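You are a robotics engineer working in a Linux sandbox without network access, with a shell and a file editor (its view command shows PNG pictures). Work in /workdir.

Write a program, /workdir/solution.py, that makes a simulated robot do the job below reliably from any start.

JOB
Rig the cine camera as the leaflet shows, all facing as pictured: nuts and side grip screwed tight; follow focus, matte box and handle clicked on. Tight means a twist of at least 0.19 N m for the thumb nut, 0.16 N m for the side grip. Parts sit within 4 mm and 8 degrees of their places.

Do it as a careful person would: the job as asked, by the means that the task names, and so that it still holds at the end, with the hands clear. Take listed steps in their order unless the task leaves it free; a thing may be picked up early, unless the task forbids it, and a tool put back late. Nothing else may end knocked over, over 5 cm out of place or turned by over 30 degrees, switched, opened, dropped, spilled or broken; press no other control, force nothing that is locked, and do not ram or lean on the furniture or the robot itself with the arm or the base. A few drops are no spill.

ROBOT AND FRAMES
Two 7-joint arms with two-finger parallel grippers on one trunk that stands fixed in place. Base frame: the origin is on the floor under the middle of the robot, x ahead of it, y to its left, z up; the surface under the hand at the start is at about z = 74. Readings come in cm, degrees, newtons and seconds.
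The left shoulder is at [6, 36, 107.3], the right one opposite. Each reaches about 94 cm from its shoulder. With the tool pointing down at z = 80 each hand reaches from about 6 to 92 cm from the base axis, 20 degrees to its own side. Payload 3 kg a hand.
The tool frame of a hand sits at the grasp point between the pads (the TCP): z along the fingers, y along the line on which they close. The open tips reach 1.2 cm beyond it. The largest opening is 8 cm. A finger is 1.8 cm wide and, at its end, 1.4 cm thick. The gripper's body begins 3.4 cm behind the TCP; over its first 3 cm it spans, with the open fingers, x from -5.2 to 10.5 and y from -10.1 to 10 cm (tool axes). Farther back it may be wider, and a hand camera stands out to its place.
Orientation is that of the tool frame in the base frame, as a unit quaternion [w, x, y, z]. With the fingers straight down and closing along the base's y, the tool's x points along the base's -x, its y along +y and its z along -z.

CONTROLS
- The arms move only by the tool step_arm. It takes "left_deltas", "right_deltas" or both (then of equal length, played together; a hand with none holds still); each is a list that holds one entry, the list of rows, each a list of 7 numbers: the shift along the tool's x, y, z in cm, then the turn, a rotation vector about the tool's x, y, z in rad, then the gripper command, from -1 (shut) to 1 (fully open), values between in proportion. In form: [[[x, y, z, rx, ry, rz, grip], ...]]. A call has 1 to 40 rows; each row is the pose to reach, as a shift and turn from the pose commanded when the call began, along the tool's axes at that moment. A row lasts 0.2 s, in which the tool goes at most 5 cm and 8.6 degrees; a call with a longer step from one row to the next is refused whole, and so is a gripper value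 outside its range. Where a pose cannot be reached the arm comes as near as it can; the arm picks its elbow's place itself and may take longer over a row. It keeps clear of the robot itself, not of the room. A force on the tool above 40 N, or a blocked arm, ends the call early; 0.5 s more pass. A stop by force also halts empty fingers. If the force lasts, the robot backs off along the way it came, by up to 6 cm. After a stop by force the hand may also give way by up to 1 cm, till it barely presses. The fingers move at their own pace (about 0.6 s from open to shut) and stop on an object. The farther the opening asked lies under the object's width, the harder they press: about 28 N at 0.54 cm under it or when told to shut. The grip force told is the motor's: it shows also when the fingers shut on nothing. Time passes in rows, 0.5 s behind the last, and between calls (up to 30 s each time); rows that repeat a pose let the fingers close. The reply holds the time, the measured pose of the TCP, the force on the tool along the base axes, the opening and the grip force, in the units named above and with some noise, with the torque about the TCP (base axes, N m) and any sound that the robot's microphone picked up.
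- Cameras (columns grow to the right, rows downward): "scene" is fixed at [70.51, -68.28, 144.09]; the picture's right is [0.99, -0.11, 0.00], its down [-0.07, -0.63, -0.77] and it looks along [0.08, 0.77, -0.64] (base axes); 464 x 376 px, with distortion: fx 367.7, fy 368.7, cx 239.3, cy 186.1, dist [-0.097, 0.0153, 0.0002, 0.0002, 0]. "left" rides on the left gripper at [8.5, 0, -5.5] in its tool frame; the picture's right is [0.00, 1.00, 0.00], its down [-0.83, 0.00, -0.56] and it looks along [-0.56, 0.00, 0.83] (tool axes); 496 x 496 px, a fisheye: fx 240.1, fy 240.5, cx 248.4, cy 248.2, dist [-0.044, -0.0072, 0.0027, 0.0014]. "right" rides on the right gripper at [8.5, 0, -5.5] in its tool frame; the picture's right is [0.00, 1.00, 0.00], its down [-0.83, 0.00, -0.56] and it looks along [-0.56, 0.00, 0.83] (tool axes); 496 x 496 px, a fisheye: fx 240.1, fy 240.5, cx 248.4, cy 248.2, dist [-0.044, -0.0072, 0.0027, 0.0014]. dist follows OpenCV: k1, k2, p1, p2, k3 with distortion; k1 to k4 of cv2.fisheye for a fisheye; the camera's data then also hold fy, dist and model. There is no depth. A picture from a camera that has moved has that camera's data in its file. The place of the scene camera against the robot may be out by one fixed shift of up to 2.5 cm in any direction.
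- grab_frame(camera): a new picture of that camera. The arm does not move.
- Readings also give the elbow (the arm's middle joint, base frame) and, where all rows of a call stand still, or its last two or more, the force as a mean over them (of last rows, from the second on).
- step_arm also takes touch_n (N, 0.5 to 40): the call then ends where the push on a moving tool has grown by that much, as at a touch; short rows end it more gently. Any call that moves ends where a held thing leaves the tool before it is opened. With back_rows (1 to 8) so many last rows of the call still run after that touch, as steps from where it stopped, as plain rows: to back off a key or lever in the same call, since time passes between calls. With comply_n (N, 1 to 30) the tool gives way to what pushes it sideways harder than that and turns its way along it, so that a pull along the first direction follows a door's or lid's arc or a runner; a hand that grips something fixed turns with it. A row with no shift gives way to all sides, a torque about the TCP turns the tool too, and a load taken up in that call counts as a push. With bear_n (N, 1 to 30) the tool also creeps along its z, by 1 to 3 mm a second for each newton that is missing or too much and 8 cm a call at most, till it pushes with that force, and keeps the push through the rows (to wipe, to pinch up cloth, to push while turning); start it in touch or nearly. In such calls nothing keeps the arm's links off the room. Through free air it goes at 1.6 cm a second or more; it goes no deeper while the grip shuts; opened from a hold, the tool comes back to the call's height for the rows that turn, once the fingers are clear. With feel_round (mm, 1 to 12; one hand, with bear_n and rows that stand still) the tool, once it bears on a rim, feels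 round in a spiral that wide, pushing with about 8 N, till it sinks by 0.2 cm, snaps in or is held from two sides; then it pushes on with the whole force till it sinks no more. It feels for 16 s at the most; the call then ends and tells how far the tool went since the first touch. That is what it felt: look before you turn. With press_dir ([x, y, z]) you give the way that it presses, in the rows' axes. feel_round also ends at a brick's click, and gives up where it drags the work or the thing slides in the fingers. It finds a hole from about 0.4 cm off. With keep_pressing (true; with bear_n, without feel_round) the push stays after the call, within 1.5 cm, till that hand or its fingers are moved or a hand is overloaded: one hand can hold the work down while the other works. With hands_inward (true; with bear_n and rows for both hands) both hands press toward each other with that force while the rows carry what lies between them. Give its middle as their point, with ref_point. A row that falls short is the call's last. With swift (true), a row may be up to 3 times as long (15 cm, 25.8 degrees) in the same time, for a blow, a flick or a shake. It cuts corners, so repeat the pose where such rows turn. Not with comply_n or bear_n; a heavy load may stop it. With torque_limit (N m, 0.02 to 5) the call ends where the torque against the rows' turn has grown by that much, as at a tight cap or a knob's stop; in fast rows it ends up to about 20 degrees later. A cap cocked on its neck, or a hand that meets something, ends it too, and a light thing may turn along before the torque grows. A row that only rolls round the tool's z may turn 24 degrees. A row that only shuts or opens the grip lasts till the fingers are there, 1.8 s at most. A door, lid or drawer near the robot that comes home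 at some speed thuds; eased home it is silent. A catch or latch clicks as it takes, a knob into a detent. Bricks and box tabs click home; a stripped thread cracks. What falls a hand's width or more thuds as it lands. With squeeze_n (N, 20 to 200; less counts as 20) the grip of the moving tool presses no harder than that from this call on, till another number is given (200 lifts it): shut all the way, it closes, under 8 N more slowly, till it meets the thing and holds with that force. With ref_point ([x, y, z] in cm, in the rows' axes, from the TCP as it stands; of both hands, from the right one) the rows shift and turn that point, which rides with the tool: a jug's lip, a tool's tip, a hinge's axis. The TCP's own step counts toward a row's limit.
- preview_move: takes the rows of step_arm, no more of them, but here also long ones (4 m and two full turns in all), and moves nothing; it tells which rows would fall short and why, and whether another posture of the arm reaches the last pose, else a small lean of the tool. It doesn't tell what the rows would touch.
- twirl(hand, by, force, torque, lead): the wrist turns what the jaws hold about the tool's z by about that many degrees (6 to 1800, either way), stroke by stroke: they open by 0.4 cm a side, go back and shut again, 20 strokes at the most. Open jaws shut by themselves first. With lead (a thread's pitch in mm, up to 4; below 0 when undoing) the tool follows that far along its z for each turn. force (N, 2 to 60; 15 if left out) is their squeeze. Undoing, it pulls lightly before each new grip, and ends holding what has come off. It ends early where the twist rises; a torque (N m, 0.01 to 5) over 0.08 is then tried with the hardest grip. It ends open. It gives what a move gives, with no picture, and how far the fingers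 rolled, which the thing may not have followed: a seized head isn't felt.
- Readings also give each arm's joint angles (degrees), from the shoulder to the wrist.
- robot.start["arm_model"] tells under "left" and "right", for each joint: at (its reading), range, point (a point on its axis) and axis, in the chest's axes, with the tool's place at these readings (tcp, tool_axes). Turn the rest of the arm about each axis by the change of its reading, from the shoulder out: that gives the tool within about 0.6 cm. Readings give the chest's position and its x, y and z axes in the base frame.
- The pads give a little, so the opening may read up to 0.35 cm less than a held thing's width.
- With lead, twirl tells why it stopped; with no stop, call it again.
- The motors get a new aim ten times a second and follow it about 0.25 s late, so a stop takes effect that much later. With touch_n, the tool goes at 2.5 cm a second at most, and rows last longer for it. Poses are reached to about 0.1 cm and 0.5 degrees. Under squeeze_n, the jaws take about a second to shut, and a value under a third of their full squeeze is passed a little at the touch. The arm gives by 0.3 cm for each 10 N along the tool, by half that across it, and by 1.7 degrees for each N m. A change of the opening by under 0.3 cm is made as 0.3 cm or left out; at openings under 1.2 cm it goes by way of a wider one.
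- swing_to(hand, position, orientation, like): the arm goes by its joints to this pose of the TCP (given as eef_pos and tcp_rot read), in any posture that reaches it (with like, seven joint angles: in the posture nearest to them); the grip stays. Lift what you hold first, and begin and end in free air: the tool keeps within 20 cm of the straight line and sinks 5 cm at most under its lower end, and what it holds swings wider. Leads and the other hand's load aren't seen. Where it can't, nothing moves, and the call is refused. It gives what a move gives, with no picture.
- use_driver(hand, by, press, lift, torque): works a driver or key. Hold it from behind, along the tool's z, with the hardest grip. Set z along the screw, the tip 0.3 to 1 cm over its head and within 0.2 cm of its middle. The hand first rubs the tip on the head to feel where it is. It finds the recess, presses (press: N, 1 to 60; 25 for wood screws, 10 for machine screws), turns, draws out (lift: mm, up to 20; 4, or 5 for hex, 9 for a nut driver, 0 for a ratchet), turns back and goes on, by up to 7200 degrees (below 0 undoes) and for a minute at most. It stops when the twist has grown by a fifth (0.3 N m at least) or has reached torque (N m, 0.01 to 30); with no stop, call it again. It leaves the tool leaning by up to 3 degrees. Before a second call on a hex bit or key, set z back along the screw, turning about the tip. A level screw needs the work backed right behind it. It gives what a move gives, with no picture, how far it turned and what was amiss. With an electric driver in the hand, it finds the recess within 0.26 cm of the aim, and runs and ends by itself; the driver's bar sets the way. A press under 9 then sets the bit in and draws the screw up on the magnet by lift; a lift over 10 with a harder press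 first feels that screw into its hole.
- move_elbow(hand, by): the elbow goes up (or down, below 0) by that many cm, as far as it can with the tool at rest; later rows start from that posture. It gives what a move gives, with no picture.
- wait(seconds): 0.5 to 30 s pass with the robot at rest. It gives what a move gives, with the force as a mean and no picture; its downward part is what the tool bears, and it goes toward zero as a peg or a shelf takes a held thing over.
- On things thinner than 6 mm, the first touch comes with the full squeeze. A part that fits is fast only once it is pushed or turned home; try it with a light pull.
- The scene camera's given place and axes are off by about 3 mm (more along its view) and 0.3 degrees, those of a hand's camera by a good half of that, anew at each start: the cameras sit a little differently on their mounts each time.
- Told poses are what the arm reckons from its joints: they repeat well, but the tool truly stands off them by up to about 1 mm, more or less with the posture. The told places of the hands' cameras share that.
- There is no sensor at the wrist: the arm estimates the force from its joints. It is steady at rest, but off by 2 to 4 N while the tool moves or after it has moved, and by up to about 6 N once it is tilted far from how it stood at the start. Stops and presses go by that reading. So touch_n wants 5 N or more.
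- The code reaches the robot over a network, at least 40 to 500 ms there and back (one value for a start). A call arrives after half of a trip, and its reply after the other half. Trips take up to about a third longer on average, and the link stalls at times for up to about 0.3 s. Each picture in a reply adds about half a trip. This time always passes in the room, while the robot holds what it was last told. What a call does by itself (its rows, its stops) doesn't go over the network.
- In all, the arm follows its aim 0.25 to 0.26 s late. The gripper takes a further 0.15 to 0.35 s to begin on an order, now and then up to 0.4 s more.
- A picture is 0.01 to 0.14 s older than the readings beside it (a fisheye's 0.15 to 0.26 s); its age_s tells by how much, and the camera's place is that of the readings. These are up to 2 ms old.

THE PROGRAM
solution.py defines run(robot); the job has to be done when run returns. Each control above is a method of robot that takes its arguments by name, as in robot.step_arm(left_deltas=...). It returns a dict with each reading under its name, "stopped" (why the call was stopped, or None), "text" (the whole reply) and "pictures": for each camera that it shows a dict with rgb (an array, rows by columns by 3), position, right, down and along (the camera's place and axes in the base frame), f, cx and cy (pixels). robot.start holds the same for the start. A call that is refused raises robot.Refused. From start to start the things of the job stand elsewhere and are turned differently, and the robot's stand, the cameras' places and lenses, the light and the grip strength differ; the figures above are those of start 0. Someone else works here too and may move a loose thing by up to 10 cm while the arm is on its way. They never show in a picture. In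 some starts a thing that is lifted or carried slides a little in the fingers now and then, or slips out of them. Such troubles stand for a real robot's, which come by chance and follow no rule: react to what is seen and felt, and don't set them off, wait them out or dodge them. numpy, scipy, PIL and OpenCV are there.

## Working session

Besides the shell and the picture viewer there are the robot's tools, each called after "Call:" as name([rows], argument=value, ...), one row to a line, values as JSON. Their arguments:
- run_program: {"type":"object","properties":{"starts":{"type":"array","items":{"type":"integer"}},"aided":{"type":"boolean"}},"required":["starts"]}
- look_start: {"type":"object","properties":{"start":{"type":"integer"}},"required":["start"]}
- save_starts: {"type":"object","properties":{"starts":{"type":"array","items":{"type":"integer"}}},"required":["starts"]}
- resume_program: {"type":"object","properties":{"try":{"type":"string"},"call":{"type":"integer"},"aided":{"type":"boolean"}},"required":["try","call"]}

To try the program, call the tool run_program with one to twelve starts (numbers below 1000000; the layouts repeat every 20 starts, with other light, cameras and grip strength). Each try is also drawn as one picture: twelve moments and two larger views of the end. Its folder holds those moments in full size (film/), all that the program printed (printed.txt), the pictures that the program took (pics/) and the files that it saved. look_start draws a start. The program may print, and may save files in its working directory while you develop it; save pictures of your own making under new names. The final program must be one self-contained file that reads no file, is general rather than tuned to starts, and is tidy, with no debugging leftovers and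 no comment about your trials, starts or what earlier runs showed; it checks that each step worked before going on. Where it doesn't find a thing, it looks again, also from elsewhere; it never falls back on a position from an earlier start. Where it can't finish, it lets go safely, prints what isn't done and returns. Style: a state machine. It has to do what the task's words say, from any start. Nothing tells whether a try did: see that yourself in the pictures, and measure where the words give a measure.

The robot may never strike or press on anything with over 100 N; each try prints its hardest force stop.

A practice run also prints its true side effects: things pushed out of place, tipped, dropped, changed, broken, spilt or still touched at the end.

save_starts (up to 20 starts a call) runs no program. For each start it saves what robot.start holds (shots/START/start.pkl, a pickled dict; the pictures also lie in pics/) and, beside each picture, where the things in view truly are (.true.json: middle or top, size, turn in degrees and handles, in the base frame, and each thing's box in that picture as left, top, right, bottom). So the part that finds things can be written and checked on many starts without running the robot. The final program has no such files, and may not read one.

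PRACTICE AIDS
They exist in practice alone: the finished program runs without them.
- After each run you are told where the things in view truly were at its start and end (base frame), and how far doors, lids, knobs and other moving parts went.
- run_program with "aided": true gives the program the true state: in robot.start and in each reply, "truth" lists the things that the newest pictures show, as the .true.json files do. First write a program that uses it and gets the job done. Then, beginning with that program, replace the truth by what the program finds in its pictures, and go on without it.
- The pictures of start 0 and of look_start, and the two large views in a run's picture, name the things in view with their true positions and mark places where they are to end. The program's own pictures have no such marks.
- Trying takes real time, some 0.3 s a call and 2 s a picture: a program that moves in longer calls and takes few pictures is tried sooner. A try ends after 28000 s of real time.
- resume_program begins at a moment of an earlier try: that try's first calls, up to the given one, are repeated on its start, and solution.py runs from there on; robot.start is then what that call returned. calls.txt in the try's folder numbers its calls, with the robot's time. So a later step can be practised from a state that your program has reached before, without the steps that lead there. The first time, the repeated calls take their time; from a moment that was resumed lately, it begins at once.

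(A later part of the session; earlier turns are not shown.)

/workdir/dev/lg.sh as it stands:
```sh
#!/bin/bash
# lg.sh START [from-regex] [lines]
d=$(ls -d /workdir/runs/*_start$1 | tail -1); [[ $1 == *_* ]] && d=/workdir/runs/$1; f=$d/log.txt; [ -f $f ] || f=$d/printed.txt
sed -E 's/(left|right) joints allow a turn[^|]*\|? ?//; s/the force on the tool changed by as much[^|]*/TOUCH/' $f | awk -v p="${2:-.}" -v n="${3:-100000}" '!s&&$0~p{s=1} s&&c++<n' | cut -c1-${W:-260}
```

Call:
run_program(starts=[0,9,18,32,28,13,21,24], aided=true)

```text
start 0: the program ran to its end; ended at 1226 s after 619 calls; force stops 0; side effects: none; picture: runs/029_start0/film.png
truly, at the start (base frame, cm): rod base middle [80.5, 2.3, 80.5], turned 7.0 degrees; cine camera middle [78.4, 31.8, 77.9], turned -101.0 degrees; orange filter frame middle [65.4, 39.3, 79.6], turned -90.0 degrees; teal filter frame middle [65.3, 43.8, 79.6], turned -90.0 degrees; brick battery middle [69.4, 27.1, 78.0], turned -90.0 degrees; top plate middle [65.1, -27.3, 76.1], turned -93.0 degrees; cage post middle [71.8, -13.6, 78.0], turned -93.0 degrees; cage post middle [71.5, -18.6, 78.0], turned -93.0 degrees; camera microphone middle [77.0, -20.5, 76.4], turned -93.0 degrees; field monitor middle [79.0, -30.0, 78.0], turned -93.0 degrees; follow focus middle [66.4, 32.8, 77.0], turned -90.0 degrees; matte box middle [59.0, 50.3, 79.3], turned -98.0 degrees; thumb nut middle [61.8, -13.2, 75.1], turned 87.0 degrees; thumb nut middle [61.5, -18.7, 75.1], turned 87.0 degrees; side grip middle [66.7, -15.9, 78.8], turned 87.0 degrees; top handle middle [82.7, -16.2, 77.4], turned -93.0 degrees
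truly, at the end (base frame, cm): rod base middle [61.6, 6.9, 80.5], turned -80.0 degrees; cine camera middle [63.4, 7.6, 81.5], turned -80.0 degrees; orange filter frame middle [61.6, 17.9, 83.8], turned -80.0 degrees; teal filter frame middle [62.0, 16.1, 83.8], turned -80.0 degrees; brick battery middle [65.2, -3.1, 81.6], turned -81.0 degrees; top plate middle [63.9, 4.7, 86.1], turned -80.0 degrees; cage post middle [68.3, 3.4, 81.6], turned -134.0 degrees; cage post middle [60.1, 1.9, 81.6], turned -83.0 degrees; camera microphone middle [67.4, 7.9, 88.0], turned -81.0 degrees; field monitor middle [64.2, 2.6, 94.6], turned -80.0 degrees; follow focus middle [61.1, 11.8, 78.6], turned -80.0 degrees; matte box middle [61.6, 17.8, 81.3], turned -80.0 degrees; thumb nut middle [60.1, 1.9, 86.7], turned -24.0 degrees; thumb nut middle [68.4, 3.3, 86.7], turned 94.0 degrees; side grip middle [57.9, -4.7, 79.4], turned 97.0 degrees; top handle middle [63.8, 5.5, 89.0], turned -80.0 degrees
drops {'cage post': 0.76, 'thumb nut': 0.22}
dropped cage post [69.6 -2.3 95.5]
cage post: it slipped out of the fingers
dropped thumb nut [ 61.9 -13.2  83.6]
thumb nut: it slipped out of the fingers
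The camera is rigged.
SETBACKS {'cage post': 1, 'thumb nut': 1} t 1226 cpu 65 views 113

start 9: the program ran to its end; ended at 1267 s after 634 calls; force stops 0; side effects: none; picture: runs/029_start9/film.png
truly, at the start (base frame, cm): rod base middle [59.7, -8.8, 80.5], turned 101.0 degrees; cine camera middle [60.5, 16.3, 77.9], turned -90.0 degrees; orange filter frame middle [45.0, 24.5, 79.6], turned -90.0 degrees; teal filter frame middle [45.0, 29.0, 79.6], turned -90.0 degrees; brick battery middle [49.0, 12.2, 78.0], turned -90.0 degrees; top plate middle [49.6, -46.7, 76.1], turned -72.0 degrees; cage post middle [52.0, -31.0, 78.0], turned -85.0 degrees; cage post middle [52.5, -35.9, 78.0], turned -85.0 degrees; camera microphone middle [58.1, -37.1, 76.4], turned -85.0 degrees; field monitor middle [61.4, -46.2, 78.0], turned -85.0 degrees; follow focus middle [43.2, 36.0, 75.5], turned 73.0 degrees; matte box middle [58.5, 28.8, 79.7], turned -90.0 degrees; thumb nut middle [42.1, -31.8, 75.1], turned 95.0 degrees; thumb nut middle [42.5, -37.3, 75.1], turned 95.0 degrees; side grip middle [47.3, -33.9, 78.8], turned 95.0 degrees; top handle middle [63.2, -32.0, 77.4], turned -85.0 degrees
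truly, at the end (base frame, cm): rod base middle [51.7, -7.5, 80.5], turned -91.0 degrees; cine camera middle [53.6, -7.1, 81.5], turned -91.0 degrees; orange filter frame middle [53.7, 3.3, 83.8], turned -91.0 degrees; teal filter frame middle [53.7, 1.5, 83.8], turned -91.0 degrees; brick battery middle [53.4, -18.0, 81.6], turned -91.0 degrees; top plate middle [53.6, -10.1, 86.1], turned -91.0 degrees; cage post middle [49.3, -12.1, 81.6], turned -68.0 degrees; cage post middle [57.7, -12.2, 81.6], turned -56.0 degrees; camera microphone middle [57.6, -7.6, 88.0], turned -91.0 degrees; field monitor middle [53.5, -12.2, 94.6], turned -90.0 degrees; follow focus middle [52.1, -2.6, 78.6], turned -91.0 degrees; matte box middle [53.7, 3.2, 81.3], turned -91.0 degrees; thumb nut middle [49.3, -12.1, 86.7], turned 61.0 degrees; thumb nut middle [57.7, -12.3, 86.7], turned 90.0 degrees; side grip middle [45.9, -18.2, 79.4], turned 94.0 degrees; top handle middle [53.6, -9.3, 89.0], turned -91.0 degrees
drops {'cage post': 0.73, 'top handle': 0.47}
dropped cage post [ 50.6 -20.1  95.2]
cage post: it slipped out of the fingers
dropped top handle [ 62.4 -32.4  91.2]
top handle: it slipped out of the fingers
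The camera is rigged.
SETBACKS {'cage post': 1, 'top handle': 1} t 1267 cpu 83 views 111

start 18: the program ran to its end; ended at 1642 s after 720 calls; force stops 0; side effects: none; picture: runs/029_start18/film.png
truly, at the start (base frame, cm): rod base middle [81.5, 11.0, 80.5], turned 104.0 degrees; cine camera middle [75.7, 37.3, 77.9], turned -170.0 degrees; orange filter frame middle [60.0, 44.5, 79.6], turned -90.0 degrees; teal filter frame middle [60.0, 49.0, 79.6], turned -90.0 degrees; brick battery middle [64.0, 32.2, 78.0], turned -90.0 degrees; top plate middle [61.9, -27.4, 76.1], turned 101.0 degrees; cage post middle [67.3, -11.2, 78.0], turned -90.0 degrees; cage post middle [67.3, -16.2, 78.0], turned -90.0 degrees; camera microphone middle [72.8, -17.8, 76.4], turned -90.0 degrees; field monitor middle [75.3, -27.2, 78.0], turned -90.0 degrees; follow focus middle [59.1, 40.2, 76.0], turned -10.0 degrees; matte box middle [73.5, 48.8, 79.7], turned -90.0 degrees; thumb nut middle [57.3, -11.3, 75.1], turned 90.0 degrees; thumb nut middle [57.3, -16.8, 75.1], turned 90.0 degrees; side grip middle [62.3, -13.8, 78.8], turned 90.0 degrees; top handle middle [78.3, -13.2, 77.4], turned -90.0 degrees
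truly, at the end (base frame, cm): rod base middle [56.7, 9.7, 80.5], turned -80.0 degrees; cine camera middle [58.5, 10.4, 81.5], turned -80.0 degrees; orange filter frame middle [56.7, 20.7, 83.8], turned -80.0 degrees; teal filter frame middle [57.0, 18.9, 83.8], turned -80.0 degrees; brick battery middle [60.3, -0.3, 81.6], turned -80.0 degrees; top plate middle [59.0, 7.4, 86.1], turned -80.0 degrees; cage post middle [55.2, 4.7, 81.6], turned -72.0 degrees; cage post middle [63.4, 6.2, 81.6], turned -52.0 degrees; camera microphone middle [62.5, 10.7, 88.0], turned -80.0 degrees; field monitor middle [59.4, 5.4, 94.6], turned -80.0 degrees; follow focus middle [56.2, 14.6, 78.6], turned -80.0 degrees; matte box middle [56.7, 20.6, 81.3], turned -80.0 degrees; thumb nut middle [63.5, 6.1, 86.7], turned 71.0 degrees; thumb nut middle [55.2, 4.7, 86.7], turned 71.0 degrees; side grip middle [53.0, -1.8, 79.4], turned 100.0 degrees; top handle middle [58.9, 8.3, 89.0], turned -80.0 degrees
drops {'top handle': 0.66, 'cage post': 0.8}
dropped cage post [58.7  0.2 95.9]
cage post: it slipped out of the fingers
dropped top handle [68.8 -5.4 92.6]
top handle: it slipped out of the fingers
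top handle: no hand can take it as it lies
top handle: no hand can take it as it lies
top handle: the fingers met something on the way to it
The camera is rigged.
SETBACKS {'cage post': 1, 'top handle': 4} t 1642 cpu 326 views 148

start 32: the program ran to its end; ended at 1192 s after 584 calls; force stops 0; side effects: none; picture: runs/029_start32/film.png
truly, at the start (base frame, cm): rod base middle [66.1, -6.2, 80.5], turned 8.0 degrees; cine camera middle [74.1, 21.0, 77.9], turned -89.0 degrees; orange filter frame middle [58.4, 28.9, 79.6], turned -89.0 degrees; teal filter frame middle [58.3, 33.4, 79.6], turned -89.0 degrees; brick battery middle [62.7, 16.7, 78.0], turned -89.0 degrees; top plate middle [60.4, -49.0, 75.7], turned -71.0 degrees; cage post middle [66.5, -27.0, 78.0], turned -90.0 degrees; cage post middle [66.5, -32.0, 78.0], turned -90.0 degrees; camera microphone middle [72.0, -33.6, 76.4], turned -90.0 degrees; field monitor middle [74.5, -43.0, 78.0], turned -90.0 degrees; follow focus middle [59.5, 22.4, 77.0], turned -89.0 degrees; matte box middle [67.5, 44.0, 76.6], turned -80.0 degrees; thumb nut middle [56.5, -27.0, 75.1], turned 90.0 degrees; thumb nut middle [56.5, -32.5, 75.1], turned 90.0 degrees; side grip middle [61.5, -29.5, 78.8], turned 90.0 degrees; top handle middle [77.5, -29.0, 77.4], turned -90.0 degrees
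truly, at the end (base frame, cm): rod base middle [58.6, -3.3, 80.5], turned -90.0 degrees; cine camera middle [60.5, -2.9, 81.5], turned -90.0 degrees; orange filter frame middle [60.4, 7.5, 83.8], turned -90.0 degrees; teal filter frame middle [60.4, 5.7, 83.8], turned -90.0 degrees; brick battery middle [60.5, -13.8, 81.6], turned -90.0 degrees; top plate middle [60.4, -5.9, 86.1], turned -90.0 degrees; cage post middle [56.3, -8.0, 81.6], turned -119.0 degrees; cage post middle [64.6, -8.0, 81.6], turned -62.0 degrees; camera microphone middle [64.5, -3.3, 88.0], turned -90.0 degrees; field monitor middle [60.4, -8.0, 94.6], turned -90.0 degrees; follow focus middle [58.9, 1.6, 78.6], turned -90.0 degrees; matte box middle [60.5, 7.4, 81.3], turned -90.0 degrees; thumb nut middle [64.7, -8.0, 86.7], turned 121.0 degrees; thumb nut middle [56.3, -8.0, 86.7], turned 62.0 degrees; side grip middle [53.0, -14.1, 79.4], turned 120.0 degrees; top handle middle [60.4, -5.1, 89.0], turned -90.0 degrees
drops {'side grip': 0.8, 'cage post': 0.22}
dropped side grip [ 56.1 -19.3  94. ]
side grip: it slipped out of the fingers
dropped cage post [ 66.6 -27.   90.6]
cage post: it slipped out of the fingers
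The camera is rigged.
SETBACKS {'side grip': 1, 'cage post': 1} t 1192 cpu 68 views 108

start 28: the program ran to its end; ended at 1125 s after 586 calls; force stops 1, the hardest at 40 N; side effects: none; picture: runs/029_start28/film.png
truly, at the start (base frame, cm): rod base middle [62.1, 12.7, 80.5], turned 9.0 degrees; cine camera middle [66.3, 39.0, 77.9], turned 166.0 degrees; orange filter frame middle [50.0, 44.5, 79.6], turned -90.0 degrees; teal filter frame middle [50.0, 49.0, 79.6], turned -90.0 degrees; brick battery middle [54.0, 32.2, 78.0], turned -90.0 degrees; top plate middle [51.1, -32.9, 75.8], turned 6.0 degrees; cage post middle [57.2, -10.7, 78.0], turned -85.0 degrees; cage post middle [57.7, -15.7, 78.0], turned -85.0 degrees; camera microphone middle [63.3, -16.8, 76.4], turned -85.0 degrees; field monitor middle [66.7, -25.9, 78.0], turned -85.0 degrees; follow focus middle [50.9, 38.0, 77.0], turned -90.0 degrees; matte box middle [63.5, 48.8, 79.7], turned -90.0 degrees; thumb nut middle [47.3, -11.6, 75.1], turned 95.0 degrees; thumb nut middle [47.8, -17.1, 75.1], turned 95.0 degrees; side grip middle [52.5, -13.7, 78.8], turned 95.0 degrees; top handle middle [68.4, -11.7, 77.4], turned -85.0 degrees
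truly, at the end (base frame, cm): rod base middle [51.1, 10.0, 80.5], turned -90.0 degrees; cine camera middle [53.0, 10.4, 81.5], turned -90.0 degrees; orange filter frame middle [52.9, 20.8, 83.8], turned -89.0 degrees; teal filter frame middle [52.9, 19.0, 83.8], turned -89.0 degrees; brick battery middle [53.0, -0.5, 81.6], turned -90.0 degrees; top plate middle [53.0, 7.4, 86.1], turned -90.0 degrees; cage post middle [48.8, 5.4, 81.6], turned -84.0 degrees; cage post middle [57.2, 5.3, 81.6], turned -56.0 degrees; camera microphone middle [57.1, 10.0, 88.0], turned -90.0 degrees; field monitor middle [53.0, 5.3, 94.6], turned -89.0 degrees; follow focus middle [51.4, 15.0, 78.6], turned -90.0 degrees; matte box middle [53.0, 20.8, 81.3], turned -90.0 degrees; thumb nut middle [57.2, 5.4, 86.7], turned 98.0 degrees; thumb nut middle [48.8, 5.3, 86.7], turned 67.0 degrees; side grip middle [45.5, -0.8, 79.4], turned 96.0 degrees; top handle middle [53.0, 8.3, 89.0], turned -90.0 degrees
drops {'thumb nut': 0.3, 'microphone': 0.49}
dropped thumb nut [ 47.4 -11.4  88.6]
thumb nut: it slipped out of the fingers
dropped microphone [ 62.1 -11.9  90.3]
microphone: it slipped out of the fingers
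The camera is rigged.
SETBACKS {'thumb nut': 1, 'microphone': 1} t 1124 cpu 70 views 108

start 13: the program ran to its end; ended at 1352 s after 573 calls; force stops 0; side effects: none; picture: runs/029_start13/film.png
truly, at the start (base frame, cm): rod base middle [56.8, -4.3, 80.5], turned 42.0 degrees; cine camera middle [70.5, 21.3, 77.9], turned -90.0 degrees; orange filter frame middle [55.0, 29.5, 79.6], turned -90.0 degrees; teal filter frame middle [55.0, 34.0, 79.6], turned -90.0 degrees; brick battery middle [59.0, 17.2, 78.0], turned -90.0 degrees; top plate middle [54.7, -48.4, 75.8], turned -123.0 degrees; cage post middle [61.5, -27.0, 78.0], turned -90.0 degrees; cage post middle [61.5, -32.0, 78.0], turned -90.0 degrees; camera microphone middle [67.0, -33.6, 76.4], turned -90.0 degrees; field monitor middle [69.5, -43.0, 78.0], turned -90.0 degrees; follow focus middle [55.9, 23.0, 77.0], turned -90.0 degrees; matte box middle [72.9, 33.2, 79.7], turned -78.0 degrees; thumb nut middle [51.5, -27.0, 75.1], turned 90.0 degrees; thumb nut middle [51.5, -32.5, 75.1], turned 90.0 degrees; side grip middle [56.5, -29.5, 78.8], turned 90.0 degrees; top handle middle [72.5, -29.0, 77.4], turned -90.0 degrees
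truly, at the end (base frame, cm): rod base middle [53.9, -4.6, 80.5], turned -90.0 degrees; cine camera middle [55.8, -4.2, 81.5], turned -91.0 degrees; orange filter frame middle [55.9, 6.2, 83.8], turned -90.0 degrees; teal filter frame middle [55.8, 4.4, 83.8], turned -91.0 degrees; brick battery middle [55.7, -15.0, 81.6], turned -91.0 degrees; top plate middle [55.8, -7.2, 86.1], turned -91.0 degrees; cage post middle [51.5, -9.3, 81.6], turned -64.0 degrees; cage post middle [59.9, -9.3, 81.6], turned -63.0 degrees; camera microphone middle [59.8, -4.6, 88.0], turned -90.0 degrees; field monitor middle [55.8, -9.3, 94.6], turned -90.0 degrees; follow focus middle [54.2, 0.3, 78.6], turned -90.0 degrees; matte box middle [55.8, 6.1, 81.3], turned -91.0 degrees; thumb nut middle [59.9, -9.3, 86.7], turned 28.0 degrees; thumb nut middle [51.5, -9.3, 86.7], turned 55.0 degrees; side grip middle [48.2, -15.3, 79.4], turned 90.0 degrees; top handle middle [55.8, -6.4, 89.0], turned -90.0 degrees
drops {'teal filter': 0.58, 'cage post': 0.23}
dropped cage post [ 61.6 -27.   90.5]
cage post: it slipped out of the fingers
dropped teal filter [55.4 22.3 97.6]
teal filter: it slipped out of the fingers
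The camera is rigged.
SETBACKS {'cage post': 1, 'teal filter': 1} t 1352 cpu 64 views 105

start 21: the program ran to its end; ended at 1244 s after 609 calls; force stops 0; side effects: none; picture: runs/029_start21/film.png
truly, at the start (base frame, cm): rod base middle [53.7, -9.6, 80.5], turned -28.0 degrees; cine camera middle [65.0, 16.1, 77.9], turned -91.0 degrees; orange filter frame middle [49.6, 24.5, 79.6], turned -91.0 degrees; teal filter frame middle [49.7, 29.0, 79.6], turned -91.0 degrees; brick battery middle [53.5, 12.2, 78.0], turned -91.0 degrees; top plate middle [51.3, -49.7, 76.0], turned -169.0 degrees; cage post middle [57.5, -29.2, 78.0], turned -92.0 degrees; cage post middle [57.4, -34.2, 78.0], turned -92.0 degrees; camera microphone middle [62.8, -35.9, 76.4], turned -92.0 degrees; field monitor middle [65.0, -45.4, 78.0], turned -92.0 degrees; follow focus middle [50.5, 18.0, 77.0], turned -91.0 degrees; matte box middle [63.2, 28.7, 79.7], turned -91.0 degrees; thumb nut middle [47.5, -28.9, 75.1], turned 88.0 degrees; thumb nut middle [47.4, -34.4, 75.1], turned 88.0 degrees; side grip middle [52.5, -31.5, 78.8], turned 88.0 degrees; top handle middle [68.5, -31.6, 77.4], turned -92.0 degrees
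truly, at the end (base frame, cm): rod base middle [51.7, -7.5, 80.5], turned -91.0 degrees; cine camera middle [53.5, -7.0, 81.5], turned -91.0 degrees; orange filter frame middle [53.7, 3.4, 83.8], turned -91.0 degrees; teal filter frame middle [53.6, 1.6, 83.8], turned -90.0 degrees; brick battery middle [53.4, -17.9, 81.6], turned -91.0 degrees; top plate middle [53.6, -10.1, 86.1], turned -91.0 degrees; cage post middle [57.6, -12.2, 81.6], turned -32.0 degrees; cage post middle [49.2, -12.1, 81.6], turned -92.0 degrees; camera microphone middle [57.6, -7.5, 88.0], turned -91.0 degrees; field monitor middle [53.5, -12.2, 94.6], turned -90.0 degrees; follow focus middle [52.1, -2.5, 78.6], turned -91.0 degrees; matte box middle [53.7, 3.3, 81.3], turned -91.0 degrees; thumb nut middle [49.3, -12.1, 86.7], turned 18.0 degrees; thumb nut middle [57.7, -12.2, 86.7], turned 77.0 degrees; side grip middle [45.9, -18.1, 79.4], turned 88.0 degrees; top handle middle [53.5, -9.2, 89.0], turned -90.0 degrees
drops {'cage post': 0.19, 'orange filter': 0.68}
dropped cage post [ 57.6 -29.1  88. ]
cage post: it slipped out of the fingers
dropped orange filter [ 51.5  13.9 100.4]
orange filter: it slipped out of the fingers
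orange filter: it doesn't go onto its seat
thumb nut: the fingers didn't close on it
The camera is rigged.
SETBACKS {'cage post': 1, 'orange filter': 2, 'thumb nut': 1} t 1244 cpu 70 views 116

start 24: the program ran to its end; ended at 1802 s after 954 calls; force stops 0; side effects: none; picture: runs/029_start24/film.png
truly, at the start (base frame, cm): rod base middle [58.0, -3.5, 80.5], turned 10.0 degrees; cine camera middle [71.8, 25.3, 77.9], turned 86.0 degrees; orange filter frame middle [54.4, 32.8, 79.6], turned -85.0 degrees; teal filter frame middle [54.0, 37.3, 79.6], turned -85.0 degrees; brick battery middle [59.4, 20.9, 78.0], turned -85.0 degrees; top plate middle [52.0, -36.4, 76.0], turned 124.0 degrees; cage post middle [62.6, -18.7, 78.0], turned -87.0 degrees; cage post middle [62.9, -23.7, 78.0], turned -87.0 degrees; camera microphone middle [68.5, -25.0, 76.4], turned -87.0 degrees; field monitor middle [71.4, -34.3, 78.0], turned -87.0 degrees; follow focus middle [55.9, 26.4, 77.0], turned -85.0 degrees; matte box middle [67.5, 38.2, 79.7], turned -85.0 degrees; thumb nut middle [52.6, -19.2, 75.1], turned 93.0 degrees; thumb nut middle [52.9, -24.7, 75.1], turned 93.0 degrees; side grip middle [57.8, -21.5, 78.8], turned 93.0 degrees; top handle middle [73.7, -20.2, 77.4], turned -87.0 degrees
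truly, at the end (base frame, cm): rod base middle [56.7, 1.8, 80.5], turned -90.0 degrees; cine camera middle [58.6, 2.3, 81.5], turned -90.0 degrees; orange filter frame middle [58.5, 12.6, 83.8], turned -90.0 degrees; teal filter frame middle [58.5, 10.8, 83.8], turned -90.0 degrees; top plate middle [58.5, -0.8, 86.0], turned -90.0 degrees; cage post middle [62.8, -2.9, 81.6], turned -59.0 degrees; cage post middle [54.3, -2.9, 81.6], turned -87.0 degrees; camera microphone middle [68.5, -25.0, 76.4], turned -87.0 degrees; field monitor middle [71.4, -34.3, 78.0], turned -87.0 degrees; follow focus middle [57.0, 6.7, 78.6], turned -90.0 degrees; matte box middle [58.5, 12.5, 81.3], turned -90.0 degrees; thumb nut middle [54.3, -2.9, 86.8], turned -141.0 degrees; thumb nut middle [52.9, -24.7, 75.1], turned 93.0 degrees; side grip middle [51.1, -9.0, 79.4], turned 93.0 degrees; top handle middle [73.7, -20.2, 77.4], turned -87.0 degrees; camera tray middle [61.7, 29.4, 75.4], turned -85.0 degrees
drops {'teal filter': 0.74, 'thumb nut': 0.58}
dropped teal filter [57.  19.8 98.6]
teal filter: it slipped out of the fingers
dropped thumb nut [ 52.7 -16.6  89.2]
thumb nut: it slipped out of the fingers
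thumb nut: it doesn't come tight
thumb nut: it doesn't come tight
thumb nut: it doesn't come tight
thumb nut: it doesn't come tight
thumb nut: it doesn't come tight
thumb nut: it doesn't come tight
Not done: thumb nut, thumb nut, microphone, battery, top handle, field monitor
SETBACKS {'teal filter': 1, 'thumb nut': 7} t 1802 cpu 86 views 127
```

```bash
cd /workdir && W=200 bash dev/lg.sh 24 'dropped thumb' 400 | awk '/^SURVEY/{print; s=1; next} /stock|^[a-zA-Z]/{s=0} /stock/{print; s=1; next} !s' | sed -E 's/ J[-0-9,]+//' | head -120
```

```text
dropped thumb nut [ 52.7 -16.6  89.2]
thumb nut: it slipped out of the fingers
RECOVER: thumb nut t737 cpu60
   #344 t739 r n5  -> [52.73, -16.6, 93.23] w0.00 F[-2, -2, 0] G23 Tz-0.08 yaw156 
SURVEY: thumb nut t739 cpu60
     stock thumb nut [52.9, -20.2, 73.9]/0/0, thumb nut [52.8, -24.8, 74.3]/0/0, microphone [68.3, -25.5, 74.3]/-87/0, battery [59.4, 20.8, 74.5]/95/0, top handle [73.8, -23.2, 74.2]/-87/0, field moni
PLAN thumb nut right p0 mount lean 0/0 op 3.0/4.5 goal [54.3 -2.9 85.9] -90 y [0.  0.  1.8] w2.5
APPROACH: thumb nut t782 cpu67
   #369 t789 r n1  -> [56.28, -18.56, 99.02] w3.00 F[-1, 1, 1] G0 Tz-0.07 yaw-29 
   #370 t792 r n11  -> [52.95, -20.11, 86.8] w3.00 F[-2, 1, 1] G0 Tz-0.05 yaw-90 
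   #371 t795 r n9 {'touch_n': 12} -> [52.96, -20.13, 82.71] w3.00 F[1, 0, -1] G0 Tz-0.02 yaw-90 
   #372 view 79 right
     fit thumb nut 0.54*0.95 moved [0.04, -0.28, -0.13] [-0.1, -0.0, -0.0] ERR [-0.1, -0.37, -0.08] yaw 0.0 tilt 0.1/180.0
GRASP: thumb nut t795 cpu67
   #373 t796 r n1  -> [52.93, -20.54, 82.19] w3.00 F[0, -1, 0] G0 Tz-0.06 yaw-90 
   #374 t800 r n15 {'touch_n': 7} -> [52.93, -20.51, 76.23] w3.00 F[-1, 1, 2] G0 Tz-0.02 yaw-90 
   #375 t801 r n1  -> [52.92, -20.51, 76.22] w2.36 F[-1, 1, 2] G29 Tz-0.01 yaw-90 
   #376 t803 r n5 {'touch_n': 20} -> [52.94, -20.46, 78.61] w2.36 F[1, 0, 0] G29 Tz-0.05 yaw-90 
ALIGN: thumb nut t803 cpu67
   #377 t807 r n20  -> [54.07, -2.93, 92.53] w2.36 F[1, -1, 0] G29 Tz-0.03 yaw-179 
   #378 view 80 right
     refit_rig rod base 0.54*0.77 moved [0.07, -0.02, -0.06] [0.0, -0.0, 0.2] ERR [0.03, -0.06, -0.09] yaw 0.2 tilt 0.0/0.0
     refit_held thumb nut 0.44 0.45 0.18 0.15 moved [-0.03, -0.03, -0.03] [-0.0, 0.2, -0.0] ERR [-0.22, -0.14, -0.19] yaw 0.0 tilt 0.2/180.0
   #379 t810 r n8 {'touch_n': 8} -> [54.34, -2.92, 89.5] w2.36 F[-1, 0, 1] G29 Tz0.00 yaw-180 
   #380 view 81 right
     refit_rig rod base 0.53*0.77 moved [0.0, -0.01, -0.02] [0.0, 0.0, 0.0] ERR [0.03, -0.07, -0.11] yaw 0.2 tilt 0.0/0.0
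     refit_held thumb nut 0.41 0.42 0.23 0.09 moved [-0.01, -0.02, -0.01] [-0.0, 0.2, -0.0] ERR [-0.26, -0.14, -0.23] yaw 0.0 tilt 0.4/180.0
INSERT: thumb nut t810 cpu68
   #381 t812 r n2  -> [54.36, -2.94, 89.2] w2.36 F[0, 1, 0] G29 Tz0.01 yaw-180 
   #382 t814 r n10 {'touch_n': 7} -> [54.42, -2.93, 88.85] w2.36 F[-1, 2, 0] G29 Tz-0.04 yaw-180 stopped in row 7 (right hand): TOUCH
   #383 t816 r n7 {'touch_n': 7} -> [54.46, -2.93, 88.82] w2.38 F[0, 2, 0] G29 Tz-0.07 yaw-180 stopped in row 5 (right hand): TOUCH
   #384 t820 r n2 {'feel_round': 4, 'bear_n': 12, 'press_dir': [0.0, 0.0, 1.0]} -> [54.11, -2.96, 87.73] w2.36 F[-1, 0, 2] G30 Tz-0.05 yaw-180 the right tool went since the fir
     height -0.08
SCREW: thumb nut t820 cpu68
   #385 t821 r n1  -> [54.11, -2.96, 87.73] w3.36 F[-1, 1, 1] G0 Tz-0.05 yaw-180 
   #386 t823 r n7  -> [54.37, -3.01, 87.52] w3.36 F[-1, 0, 1] G0 Tz-0.05 yaw-49 
   #387 t825 r n1  -> [54.36, -2.98, 87.49] w2.38 F[-1, 1, 2] G29 Tz-0.07 yaw-50 
   #388 t828 r n14  -> [54.36, -2.91, 87.51] w2.36 F[0, 0, 1] G29 Tz-0.06 yaw110 
   #389 t829 r n1  -> [54.34, -2.91, 87.41] w3.36 F[0, 0, 0] G0 Tz-0.05 yaw110 
   #390 t832 r n11  -> [54.33, -2.91, 87.53] w3.36 F[1, 1, 2] G0 Tz-0.02 yaw-49 
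   #391 t834 r n1  -> [54.34, -2.92, 87.53] w2.38 F[1, 1, 2] G29 Tz-0.01 yaw-50 
   #392 t837 r n14  -> [54.38, -2.94, 87.54] w2.38 F[-2, -1, 6] G29 Tz0.00 yaw110 
   #393 t838 r n1  -> [54.34, -2.94, 87.47] w3.38 F[-2, -1, 2] G0 Tz0.02 yaw110 
   #394 t841 r n11  -> [54.3, -2.97, 87.51] w3.38 F[0, 0, 1] G0 Tz0.02 yaw-49 
   #395 t842 r n1  -> [54.33, -2.91, 87.52] w2.42 F[0, 0, 1] G29 Tz0.04 yaw-50 
   #396 t846 r n14  -> [54.36, -2.97, 87.53] w2.42 F[-1, -1, 4] G29 Tz-0.05 yaw110 
   #397 t847 r n1  -> [54.36, -2.96, 87.45] w3.42 F[0, 0, 0] G0 Tz-0.03 yaw110 
   #398 t850 r n11  -> [54.41, -2.96, 87.54] w3.42 F[0, 1, -1] G0 Tz-0.08 yaw-49 
   #399 t852 r n1  -> [54.4, -2.96, 87.53] w2.36 F[0, 1, -1] G29 Tz-0.07 yaw-50 
   #400 t855 r n14  -> [54.39, -2.96, 87.54] w2.36 F[-1, -1, 3] G29 Tz-0.01 yaw110 
   #401 t856 r n1  -> [54.37, -2.98, 87.42] w3.36 F[-1, 1, 0] G0 Tz-0.04 yaw110 
   #402 t859 r n11  -> [54.34, -2.97, 87.51] w3.36 F[-1, -1, 2] G0 Tz-0.10 yaw-49 
   #403 t860 r n1  -> [54.34, -2.95, 87.52] w2.38 F[-2, 0, 2] G30 Tz-0.06 yaw-50 
   #404 t864 r n14  -> [54.36, -2.95, 87.54] w2.38 F[-2, -3, 3] G29 Tz-0.03 yaw110 
   #405 t865 r n1  -> [54.35, -2.94, 87.43] w3.38 F[-2, -2, -1] G0 Tz-0.01 yaw110 
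   #406 t868 r n11  -> [54.43, -3.0, 87.55] w3.38 F[-2, 2, 0] G0 Tz-0.09 yaw-49 
   #407 t869 r n1  -> [54.38, -2.96, 87.53] w2.42 F[-2, 2, 1] G29 Tz-0.08 yaw-50 
   #408 t873 r n14  -> [54.39, -2.95, 87.57] w2.42 F[-2, 1, 5] G29 Tz-0.02 yaw110 
   #409 t874 r n1  -> [54.39, -2.97, 87.44] w3.42 F[-1, 3, 0] G0 Tz-0.02 yaw110 
   #410 t877 r n11  -> [54.37, -2.89, 87.52] w3.42 F[-1, 1, 2] G0 Tz-0.16 yaw-50 
   #411 t878 r n1  -> [54.38, -2.92, 87.49] w2.36 F[-1, 1, 2] G29 Tz-0.16 yaw-50 
   #412 t882 r n14  -> [54.37, -2.92, 87.51] w2.36 F[-1, -1, 4] G29 Tz0.00 yaw110 
   #413 t883 r n1  -> [54.37, -2.92, 87.5] w3.36 F[-1, -1, 2] G0 Tz0.01 yaw110 
   #414 t886 r n11  -> [54.34, -2.92, 87.53] w3.36 F[-2, 1, -1] G0 Tz-0.02 yaw-49 
   #415 t888 r n1  -> [54.35, -2.93, 87.54] w2.40 F[-2, 1, 0] G29 Tz-0.01 yaw-50 
   #416 t891 r n14  -> [54.39, -2.93, 87.54] w2.38 F[-2, -1, 4] G29 Tz-0.10 yaw110 
   #417 t892 r n1  -> [54.38, -2.97, 87.42] w3.38 F[-3, 0, -1] G0 Tz-0.11 yaw110 
   #418 t896 r n11  -> [54.33, -2.92, 87.5] w3.38 F[0, 2, 0] G0 Tz-0.04 yaw-50 
   #419 t897 r n1  -> [54.36, -2.95, 87.49] w2.42 F[0, 1, 0] G29 Tz-0.04 yaw-50 
   #420 t900 r n14  -> [54.4, -2.96, 87.55] w2.42 F[0, -1, 4] G29 Tz-0.11 yaw110 
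   #421 t902 r n1  -> [54.37, -3.0, 87.43] w3.42 F[0, 1, 1] G0 Tz-0.14 yaw110 
   #422 t904 r n11  -> [54.35, -2.92, 87.54] w3.42 F[0, 1, 1] G0 Tz-0.13 yaw-50 
   #423 t906 r n1  -> [54.35, -2.92, 87.53] w2.36 F[-1, 0, 1] G29 Tz-0.10 yaw-50 
   #424 t909 r n14  -> [54.38, -2.94, 87.53] w2.36 F[0, 0, 4] G29 Tz-0.01 yaw110 
   #425 t910 r n1  -> [54.37, -2.96, 87.45] w3.36 F[-1, 0, 1] G0 Tz-0.03 yaw110 
   #426 t913 r n11  -> [54.36, -3.0, 87.52] w3.36 F[0, 0, 1] G0 Tz-0.14 yaw-50 
   #427 t914 r n1  -> [54.34, -2.99, 87.52] w2.38 F[0, 0, 1] G29 Tz-0.12 yaw-50 
   #428 t918 r n13  -> [54.37, -2.98, 87.53] w2.38 F[-1, -1, 6] G29 Tz0.01 yaw120 
   #429 t919 r n1  -> [54.39, -2.96, 87.4] w3.38 F[-1, 0, 2] G0 Tz0.04 yaw120 
   #430 t922 r n10  -> [54.37, -2.98, 87.51] w3.38 F[0, 0, 2] G0 Tz-0.06 yaw-49 
   #431 t923 r n1  -> [54.36, -2.97, 87.5] w2.36 F[0, 1, 2] G29 Tz-0.06 yaw-50 
   #432 t925 r n8 {'torque_limit': 0.23} -> [54.35, -2.94, 87.51] w2.36 F[0, 0, 0] G29 Tz-0.08 yaw-68 
   #433 t927 r n5  -> [54.34, -2.95, 87.53] w2.36 F[-1, 1, 0] G29 Tz-0.09 yaw-95 
   #434 t928 r n1  -> [54.34, -2.94, 87.53] w3.36 F[-1, 1, 0] G0 Tz-0.10 yaw-95 
   #435 t930 r n4  -> [54.35, -2.93, 87.54] w3.36 F[-1, 0, 2] G0 Tz-0.10 yaw-50 
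   #436 t932 r n1  -> [54.35, -2.93, 87.55] w2.40 F[-1, 0, 2] G29 Tz-0.10 yaw-50 
   #437 t934 r n8 {'torque_limit': 0.23} -> [54.38, -2.96, 87.55] w2.40 F[-1, 3, 0] G29 Tz-0.03 yaw-68 
   #438 t936 r n5  -> [54.39, -2.96, 87.56] w2.40 F[-1, 1, 1] G29 Tz-0.04 yaw-95 
   #439 t937 r n1  -> [54.39, -2.96, 87.45] w3.40 F[-1, 2, 1] G0 Tz-0.01 yaw-95 
   #440 t938 r n4  -> [54.34, -2.9, 87.48] w3.40 F[-1, 2, 0] G0 Tz-0.05 yaw-50 
   #441 t940 r n1  -> [54.34, -2.91, 87.47] w2.36 F[-1, 2, 0] G29 Tz-0.03 yaw-50 
   #442 t942 r n8 {'torque_limit': 0.23} -> [54.38, -2.95, 87.48] w2.36 F[-1, 0, 1] G29 Tz0.04 yaw-68 
   #443 t944 r n5  -> [54.39, -2.95, 87.5] w2.36 F[-1, 2, 0] G28 Tz-0.01 yaw-95 
   #444 t945 r n1  -> [54.39, -2.95, 87.51] w3.36 F[0, 2, 0] G0 Tz-0.01 yaw-95 
   #445 t946 r n4  -> [54.37, -2.91, 87.52] w3.36 F[-1, 2, 2] G0 Tz-0.06 yaw-50 
   #446 t948 r n1  -> [54.37, -2.92, 87.53] w2.42 F[0, 1, 2] G28 Tz-0.08 yaw-50 
   #447 t950 r n8 {'torque_limit': 0.23} -> [54.4, -2.96, 87.55] w2.42 F[-1, 1, 3] G29 Tz-0.07 yaw-68 
   #448 t952 r n5  -> [54.35, -2.99, 87.56] w2.42 F[0, -1, 2] G29 Tz-0.08 yaw-95 
   #449 t953 r n1  -> [54.36, -2.99, 87.51] w3.42 F[0, -1, 2] G0 Tz-0.06 yaw-95 
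   #450 t954 r n4  -> [54.33, -2.96, 87.51] w3.42 F[-1, 2, 2] G0 Tz-0.01 yaw-50 
   #451 t955 r n1  -> [54.33, -2.96, 87.51] w2.36 F[0, 1, 2] G29 Tz0.00 yaw-50 
   #452 t958 r n8 {'torque_limit': 0.23} -> [54.34, -2.95, 87.52] w2.36 F[0, 1, 1] G29 Tz-0.07 yaw-68 
   #453 t959 r n5  -> [54.38, -2.95, 87.54] w2.36 F[0, 0, 1] G29 Tz-0.08 yaw-95 
   #454 t960 r n1  -> [54.38, -2.95, 87.46] w3.36 F[-1, 0, 1] G0 Tz-0.06 yaw-95 
   #455 t962 r n4  -> [54.4, -2.99, 87.51] w3.36 F[-1, 1, 1] G0 Tz-0.12 yaw-50 
   #456 t963 r n1  -> [54.39, -2.98, 87.5] w2.42 F[-1, 1, 1] G29 Tz-0.10 yaw-50 
   #457 t966 r n8 {'torque_limit': 0.23} -> [54.32, -2.95, 87.53] w2.42 F[-2, 0, 1] G29 Tz-0.06 yaw-68 
   #458 t967 r n5  -> [54.36, -2.95, 87.54] w2.42 F[-2, 1, 3] G29 Tz-0.07 yaw-95 
   #459 t968 r n1  -> [54.35, -2.94, 87.53] w3.42 F[-2, 1, 1] G0 Tz-0.08 yaw-95 
   #460 t970 r n4  -> [54.37, -2.95, 87.53] w3.42 F[0, 1, 1] G0 Tz-0.19 yaw-50 
   #461 t971 r n1  -> [54.36, -2.94, 87.53] w2.36 F[-1, 0, 1] G29 Tz-0.16 yaw-50 
   #462 t974 r n8 {'torque_limit': 0.23} -> [54.38, -2.99, 87.55] w2.36 F[1, 0, 1] G28 Tz-0.19 yaw-68 
   #463 t975 r n5  -> [54.39, -3.0, 87.55] w2.36 F[0, 1, 3] G29 Tz0.00 yaw-95 
   #464 t976 r n1  -> [54.39, -3.01, 87.54] w3.36 F[0, 1, 2] G0 Tz0.00 yaw-95 
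   #465 t978 r n4  -> [54.35, -2.91, 87.45] w3.36 F[-1, 0, 2] G0 Tz-0.05 yaw-50 
   #466 t979 r n1  -> [54.36, -2.92, 87.53] w2.42 F[-1, 0, 2] G29 Tz-0.05 yaw-50 
   #467 t982 r n8 {'torque_limit': 0.23} -> [54.38, -2.96, 87.55] w2.42 F[-1, 1, 1] G29 Tz0.03 yaw-68 
   #468 t983 r n5  -> [54.37, -2.96, 87.55] w2.42 F[0, -1, 2] G29 Tz-0.01 yaw-95 
   #469 t984 r n1  -> [54.36, -2.96, 87.53] w3.42 F[-1, -1, 0] G0 Tz-0.01 yaw-95 
   #470 t986 r n4  -> [54.34, -2.88, 87.56] w3.42 F[-2, 4, 3] G0 Tz-0.01 yaw-49 
```

```bash
cd /workdir && cat src/20_models.py | sed -n 1,143p
```

```text
# ---------------------------------------------------------------- the parts
# All parts share the rig's axes: the lens looks along -x, the side grip is at -y.

BLACK, SLATE, GREY, WHITE, STEEL, RED, BLUE, ORANGE, TEAL, HOLE, WOOD, GLASS, SCREEN, FINGER, GROUND = range(15)
BOTH = (-1, 1)
SKIN = 1 / 100


def rod_base():
    solids = [box(-10.5, 13.38, -4.97, 4.97, 0.25, 0.98, SLATE),
              box(9.37, 12.5, -9.08, -4.97, 0.25, 0.98, SLATE),
              rod("z", 10.96, -7.5, 0.98, 2.2, 0.3, STEEL, 12),
              box(-2.1, 7.01, -5.38, 5.38, 0.98, 3.97, BLACK),
              box(8.25, 12.98, -3.96, 3.96, 0.98, 3.97, BLACK)]
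    for s in BOTH:
        solids += [rod("x", s * 3.0, 2.58, -13.02, -2.1, 0.73, STEEL, 16),
                   rod("x", s * 3.0, 2.58, 7.01, 13.4, 0.73, STEEL, 16),
                   box(-10, 13, s * 3.5, s * 4.5, 0, 0.25, BLACK),
                   rod("z", 4.83, s * 4.2, 3.97, 13.05, 0.29, STEEL, 12),
                   box(-1.63, 6.53, s * 2.85, s * 3.2, 3.97, 4.4, BLACK),
                   box(8.63, 12.6, s * 2.8, s * 3.14, 3.97, 5.37, BLUE)]
        solids += [rod("x", s * 3.0, 2.58, x - 0.15, x + 0.15, 1.0, RED, 16) for x in (-10.99, -8.55, -5.97, -3.52)]
    solids += [box(-1.95, -1.63, -3.2, 3.2, 3.97, 4.4, BLACK), box(6.53, 6.85, -3.2, 3.2, 3.97, 4.4, BLACK),
               box(8.27, 8.63, -3.14, 3.14, 3.97, 5.37, BLUE), box(12.6, 12.96, -3.14, 3.14, 3.97, 5.37, BLUE)]
    return solids


def follow_focus():
    return [box(-0.88, 0.88, -4.62, 4.58, 1.55, 2.35, BLACK),
            box(-0.88, 0.88, 3.8, 4.58, 0, 1.55, BLACK),
            box(-0.88, 0.88, -2.2, 2.2, 0, 1.55, BLACK),
            box(-0.88, 0.88, -4.62, -3.8, 0, 1.55, BLACK),
            box(-1.35, 1.35, -5.97, -4.62, 0, 4.52, BLACK),
            rod("y", 0, 2.61, -6.41, -5.97, 2.09, WHITE),
            rod("y", 0, 2.61, -7.7, -6.41, 1.57, BLACK),
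            rod("y", 0, 2.61, -7.75, -7.7, 0.8, RED),
            rod("x", -3.55, 4.2, -0.41, 0.41, 1.05, BLUE),
            box(-0.46, 0.46, -4.62, -3.6, 2.35, 4.37, BLACK)]


def cine_camera():
    return [box(-4.0, 4.0, -2.73, 2.73, 0, 6.98, WHITE),
            rod("x", 0, 3.73, -8.35, -4.0, 2.39, BLACK), rod("x", 0, 3.73, -8.73, -8.35, 2.4, RED),
            rod("x", 0, 3.73, -9.35, -8.73, 2.39, BLACK), rod("y", -2.0, 2.45, -2.81, -2.73, 0.44, RED, 12)]


def matte_box():
    solids = [box(-0.91, 2.65, -4.39, 4.39, 2.3, 2.63, BLACK),
              prism("z", [(-0.91, -4.39), (-2.5, -5.47), (-2.5, 5.47), (-0.91, 4.39)], 2.3, 2.63, BLACK),
              box(-2.5, -0.91, -5.18, 5.18, 10.36, 10.6, BLACK),
              box(-2.33, -1.89, -4.45, 4.45, 10.6, 10.64, WHITE),
              box(0.01, 1.75, -2.2, 2.2, 0, 2.3, BLACK)]
    for s in BOTH:
        solids += [box(-0.91, 2.65, s * 3.84, s * 4.39, 2.63, 10.6, BLACK),
                   prism("z", [(-0.91, s * 4.39), (-2.5, s * 5.47), (-2.52, s * 5.3), (-0.91, s * 4.03)],
                         2.63, 10.36, BLACK),
                   box(0.01, 1.75, s * 3.83, s * 4.59, 0, 2.3, BLACK)]
        solids += [box(x0, x1, s * 3.26, s * 3.84, 2.63, 10.6, BLACK)
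                   for x0, x1 in ((-0.91, -0.32), (0.29, 1.47), (2.09, 2.65))]
    return solids


def filter_frame(paint):
    return [box(-0.3, 0.3, -3.79, 3.79, 0, 0.95, paint), box(-0.3, 0.3, -3.79, 3.79, 7.02, 7.97, paint),
            box(-0.3, 0.3, -3.79, -2.97, 0.95, 7.02, paint), box(-0.3, 0.3, 2.97, 3.79, 0.95, 7.02, paint),
            box(-0.3, 0.3, -1.27, 1.27, 7.97, 10.39, paint), box(-1 / 10, 1 / 10, -2.97, 2.97, 0.95, 7.02, GLASS)]


def battery():
    return [box(-1.88, 1.88, -2.68, 2.68, 0, 5.05, BLACK), box(-1.88, 1.88, -2.68, 2.68, 5.05, 7.15, BLUE)]


def top_plate():
    solids = [box(-3.49, 3.49, -5.29, 5.29, 0, 0.77, SLATE),
              box(1.6, 2.6, -0.5, 0.5, 0.77, 1.7, STEEL), box(-2.7, -1.71, 3.5, 4.5, 0.77, 1.7, STEEL)]
    return solids + [rod("z", 2.1, s * 4.2, -SKIN, 0.77 + SKIN, 0.36, HOLE, 12) for s in BOTH]


def cage_post():
    return [rod("z", 0, 0, 0, 7.19, 0.78, RED), rod("z", 0, 0, -SKIN, 7.19 + SKIN, 0.38, HOLE, 12)]


def thumb_nut():
    return [rod("z", 0, 0, 0, 0.41, 0.7, STEEL), rod("z", 0, 0, 0.41, 1.45, 1.25, WHITE),
            rod("z", 0, 0, -SKIN, 1.45 + SKIN, 0.33, HOLE, 12)]


def side_grip():
    return [rod("z", 0, 0, 0, 1.47, 1.28, STEEL),
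            lathe("z", 0, 0, [(1.47, 1.29), (2.9, 1.52), (7.0, 1.53), (8.55, 1.33), (8.8, 1.07)], WOOD)]


def microphone():
    return [box(-1.09, 1.09, -1.09, 1.09, 0, 1.99, BLACK), rod("x", 0, 2.8, -0.88, 2.9, 0.95, GREY),
            lathe("x", 0, 2.8, [(-3.65, 0.85), (-3.33, 1.14), (-0.88, 1.14)], BLACK)]


def top_handle():
    return [box(-1.09, 1.09, -1.09, 1.09, 0, 3.28, BLACK), box(-1.66, 1.52, -1.03, 1.03, 3.28, 4.98, BLACK),
            box(-6.87, -1.66, -1.08, 1.08, 3.28, 4.98, WOOD), box(-7.39, -6.87, -1.03, 1.03, 3.28, 4.98, BLACK),
            box(-0.5, 0.5, -0.5, 0.5, 4.98, 5.92, STEEL)]


def field_monitor():
    return [box(-1.1, 1.1, -1.1, 1.1, 0, 1.66, BLACK), box(-0.78, 0.78, -4.36, 4.36, 1.66, 7.15, BLACK),
            box(0.78, 0.78 + SKIN, -3.88, 3.88, 3.19, 6.66, SCREEN)]


def finger(side):
    """One finger, with its gripping face at y = 0."""
    def bent(outline, half, paint):
        return prism("x", [(side * y, z) for y, z in outline], -half, half, paint)

    return [bent([(0.03, 1.19), (0.89, 1.19), (0.89, -0.49), (0.03, -0.49)], 0.93, BLACK),
            bent([(0.89, 1.19), (1.39, 1.19), (1.39, -0.49), (0.89, -0.49)], 0.95, FINGER),
            bent([(0.89, -0.49), (1.39, -0.49), (2.64, -2.55), (1.86, -2.55)], 1.02, FINGER),
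            bent([(1.0, -2.55), (2.64, -2.55), (2.64, -3.4), (1.0, -3.4)], 1.02, FINGER)]


def palm():
    """The gripper's body, wrist and camera in the tool frame."""
    def ring(half_x, half_y, z):
        return [(-half_x, -half_y, z), (half_x, -half_y, z), (half_x, half_y, z), (-half_x, half_y, z)]

    return [Solid([ring(1.8, 9.9, -3.4), ring(2.1, 10.2, -4.5), ring(3.0, 10.2, -11.2)], FINGER),
            box(-5.3, -3.0, -1.8, 1.8, -8.4, -4.4, FINGER),
            prism("y", [(8.9, -5.0), (10.7, -6.5), (9.4, -8.6), (3.0, -10.4), (3.0, -9.0)], -1.4, 1.4, FINGER),
            rod("z", 0, 0, -30, -11.2, 4.7, FINGER, 8),
            prism("z", [(4, 0), (8.5, 4.5), (4.5, 9.3), (0, 4)], -16, -11.3, FINGER)]


TRAY_FLOOR = Shape([box(-14.0, 14.0, -12.0, 12.0, 0, 0.4, GREY)], 2.0)
TRAY_RIM = Shape([solid for s in BOTH for solid in (box(s * 13.65, s * 14.0, -12.0, 12.0, 0, 1.1, STEEL),
                                                    box(-13.65, 13.65, s * 11.65, s * 12.0, 0, 1.1, STEEL))], 0.4)
PALM = Shape(palm(), 0.4)
FINGERS = [Shape(finger(side), 0.15) for side in BOTH]


def gripper(tool, opening):
    """The hand as (shape, pose) pairs."""
    return [(PALM, tool)] + [(shape, tool @ pose((0, side * opening / 2, 0))) for side, shape in zip(BOTH, FINGERS)]
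```

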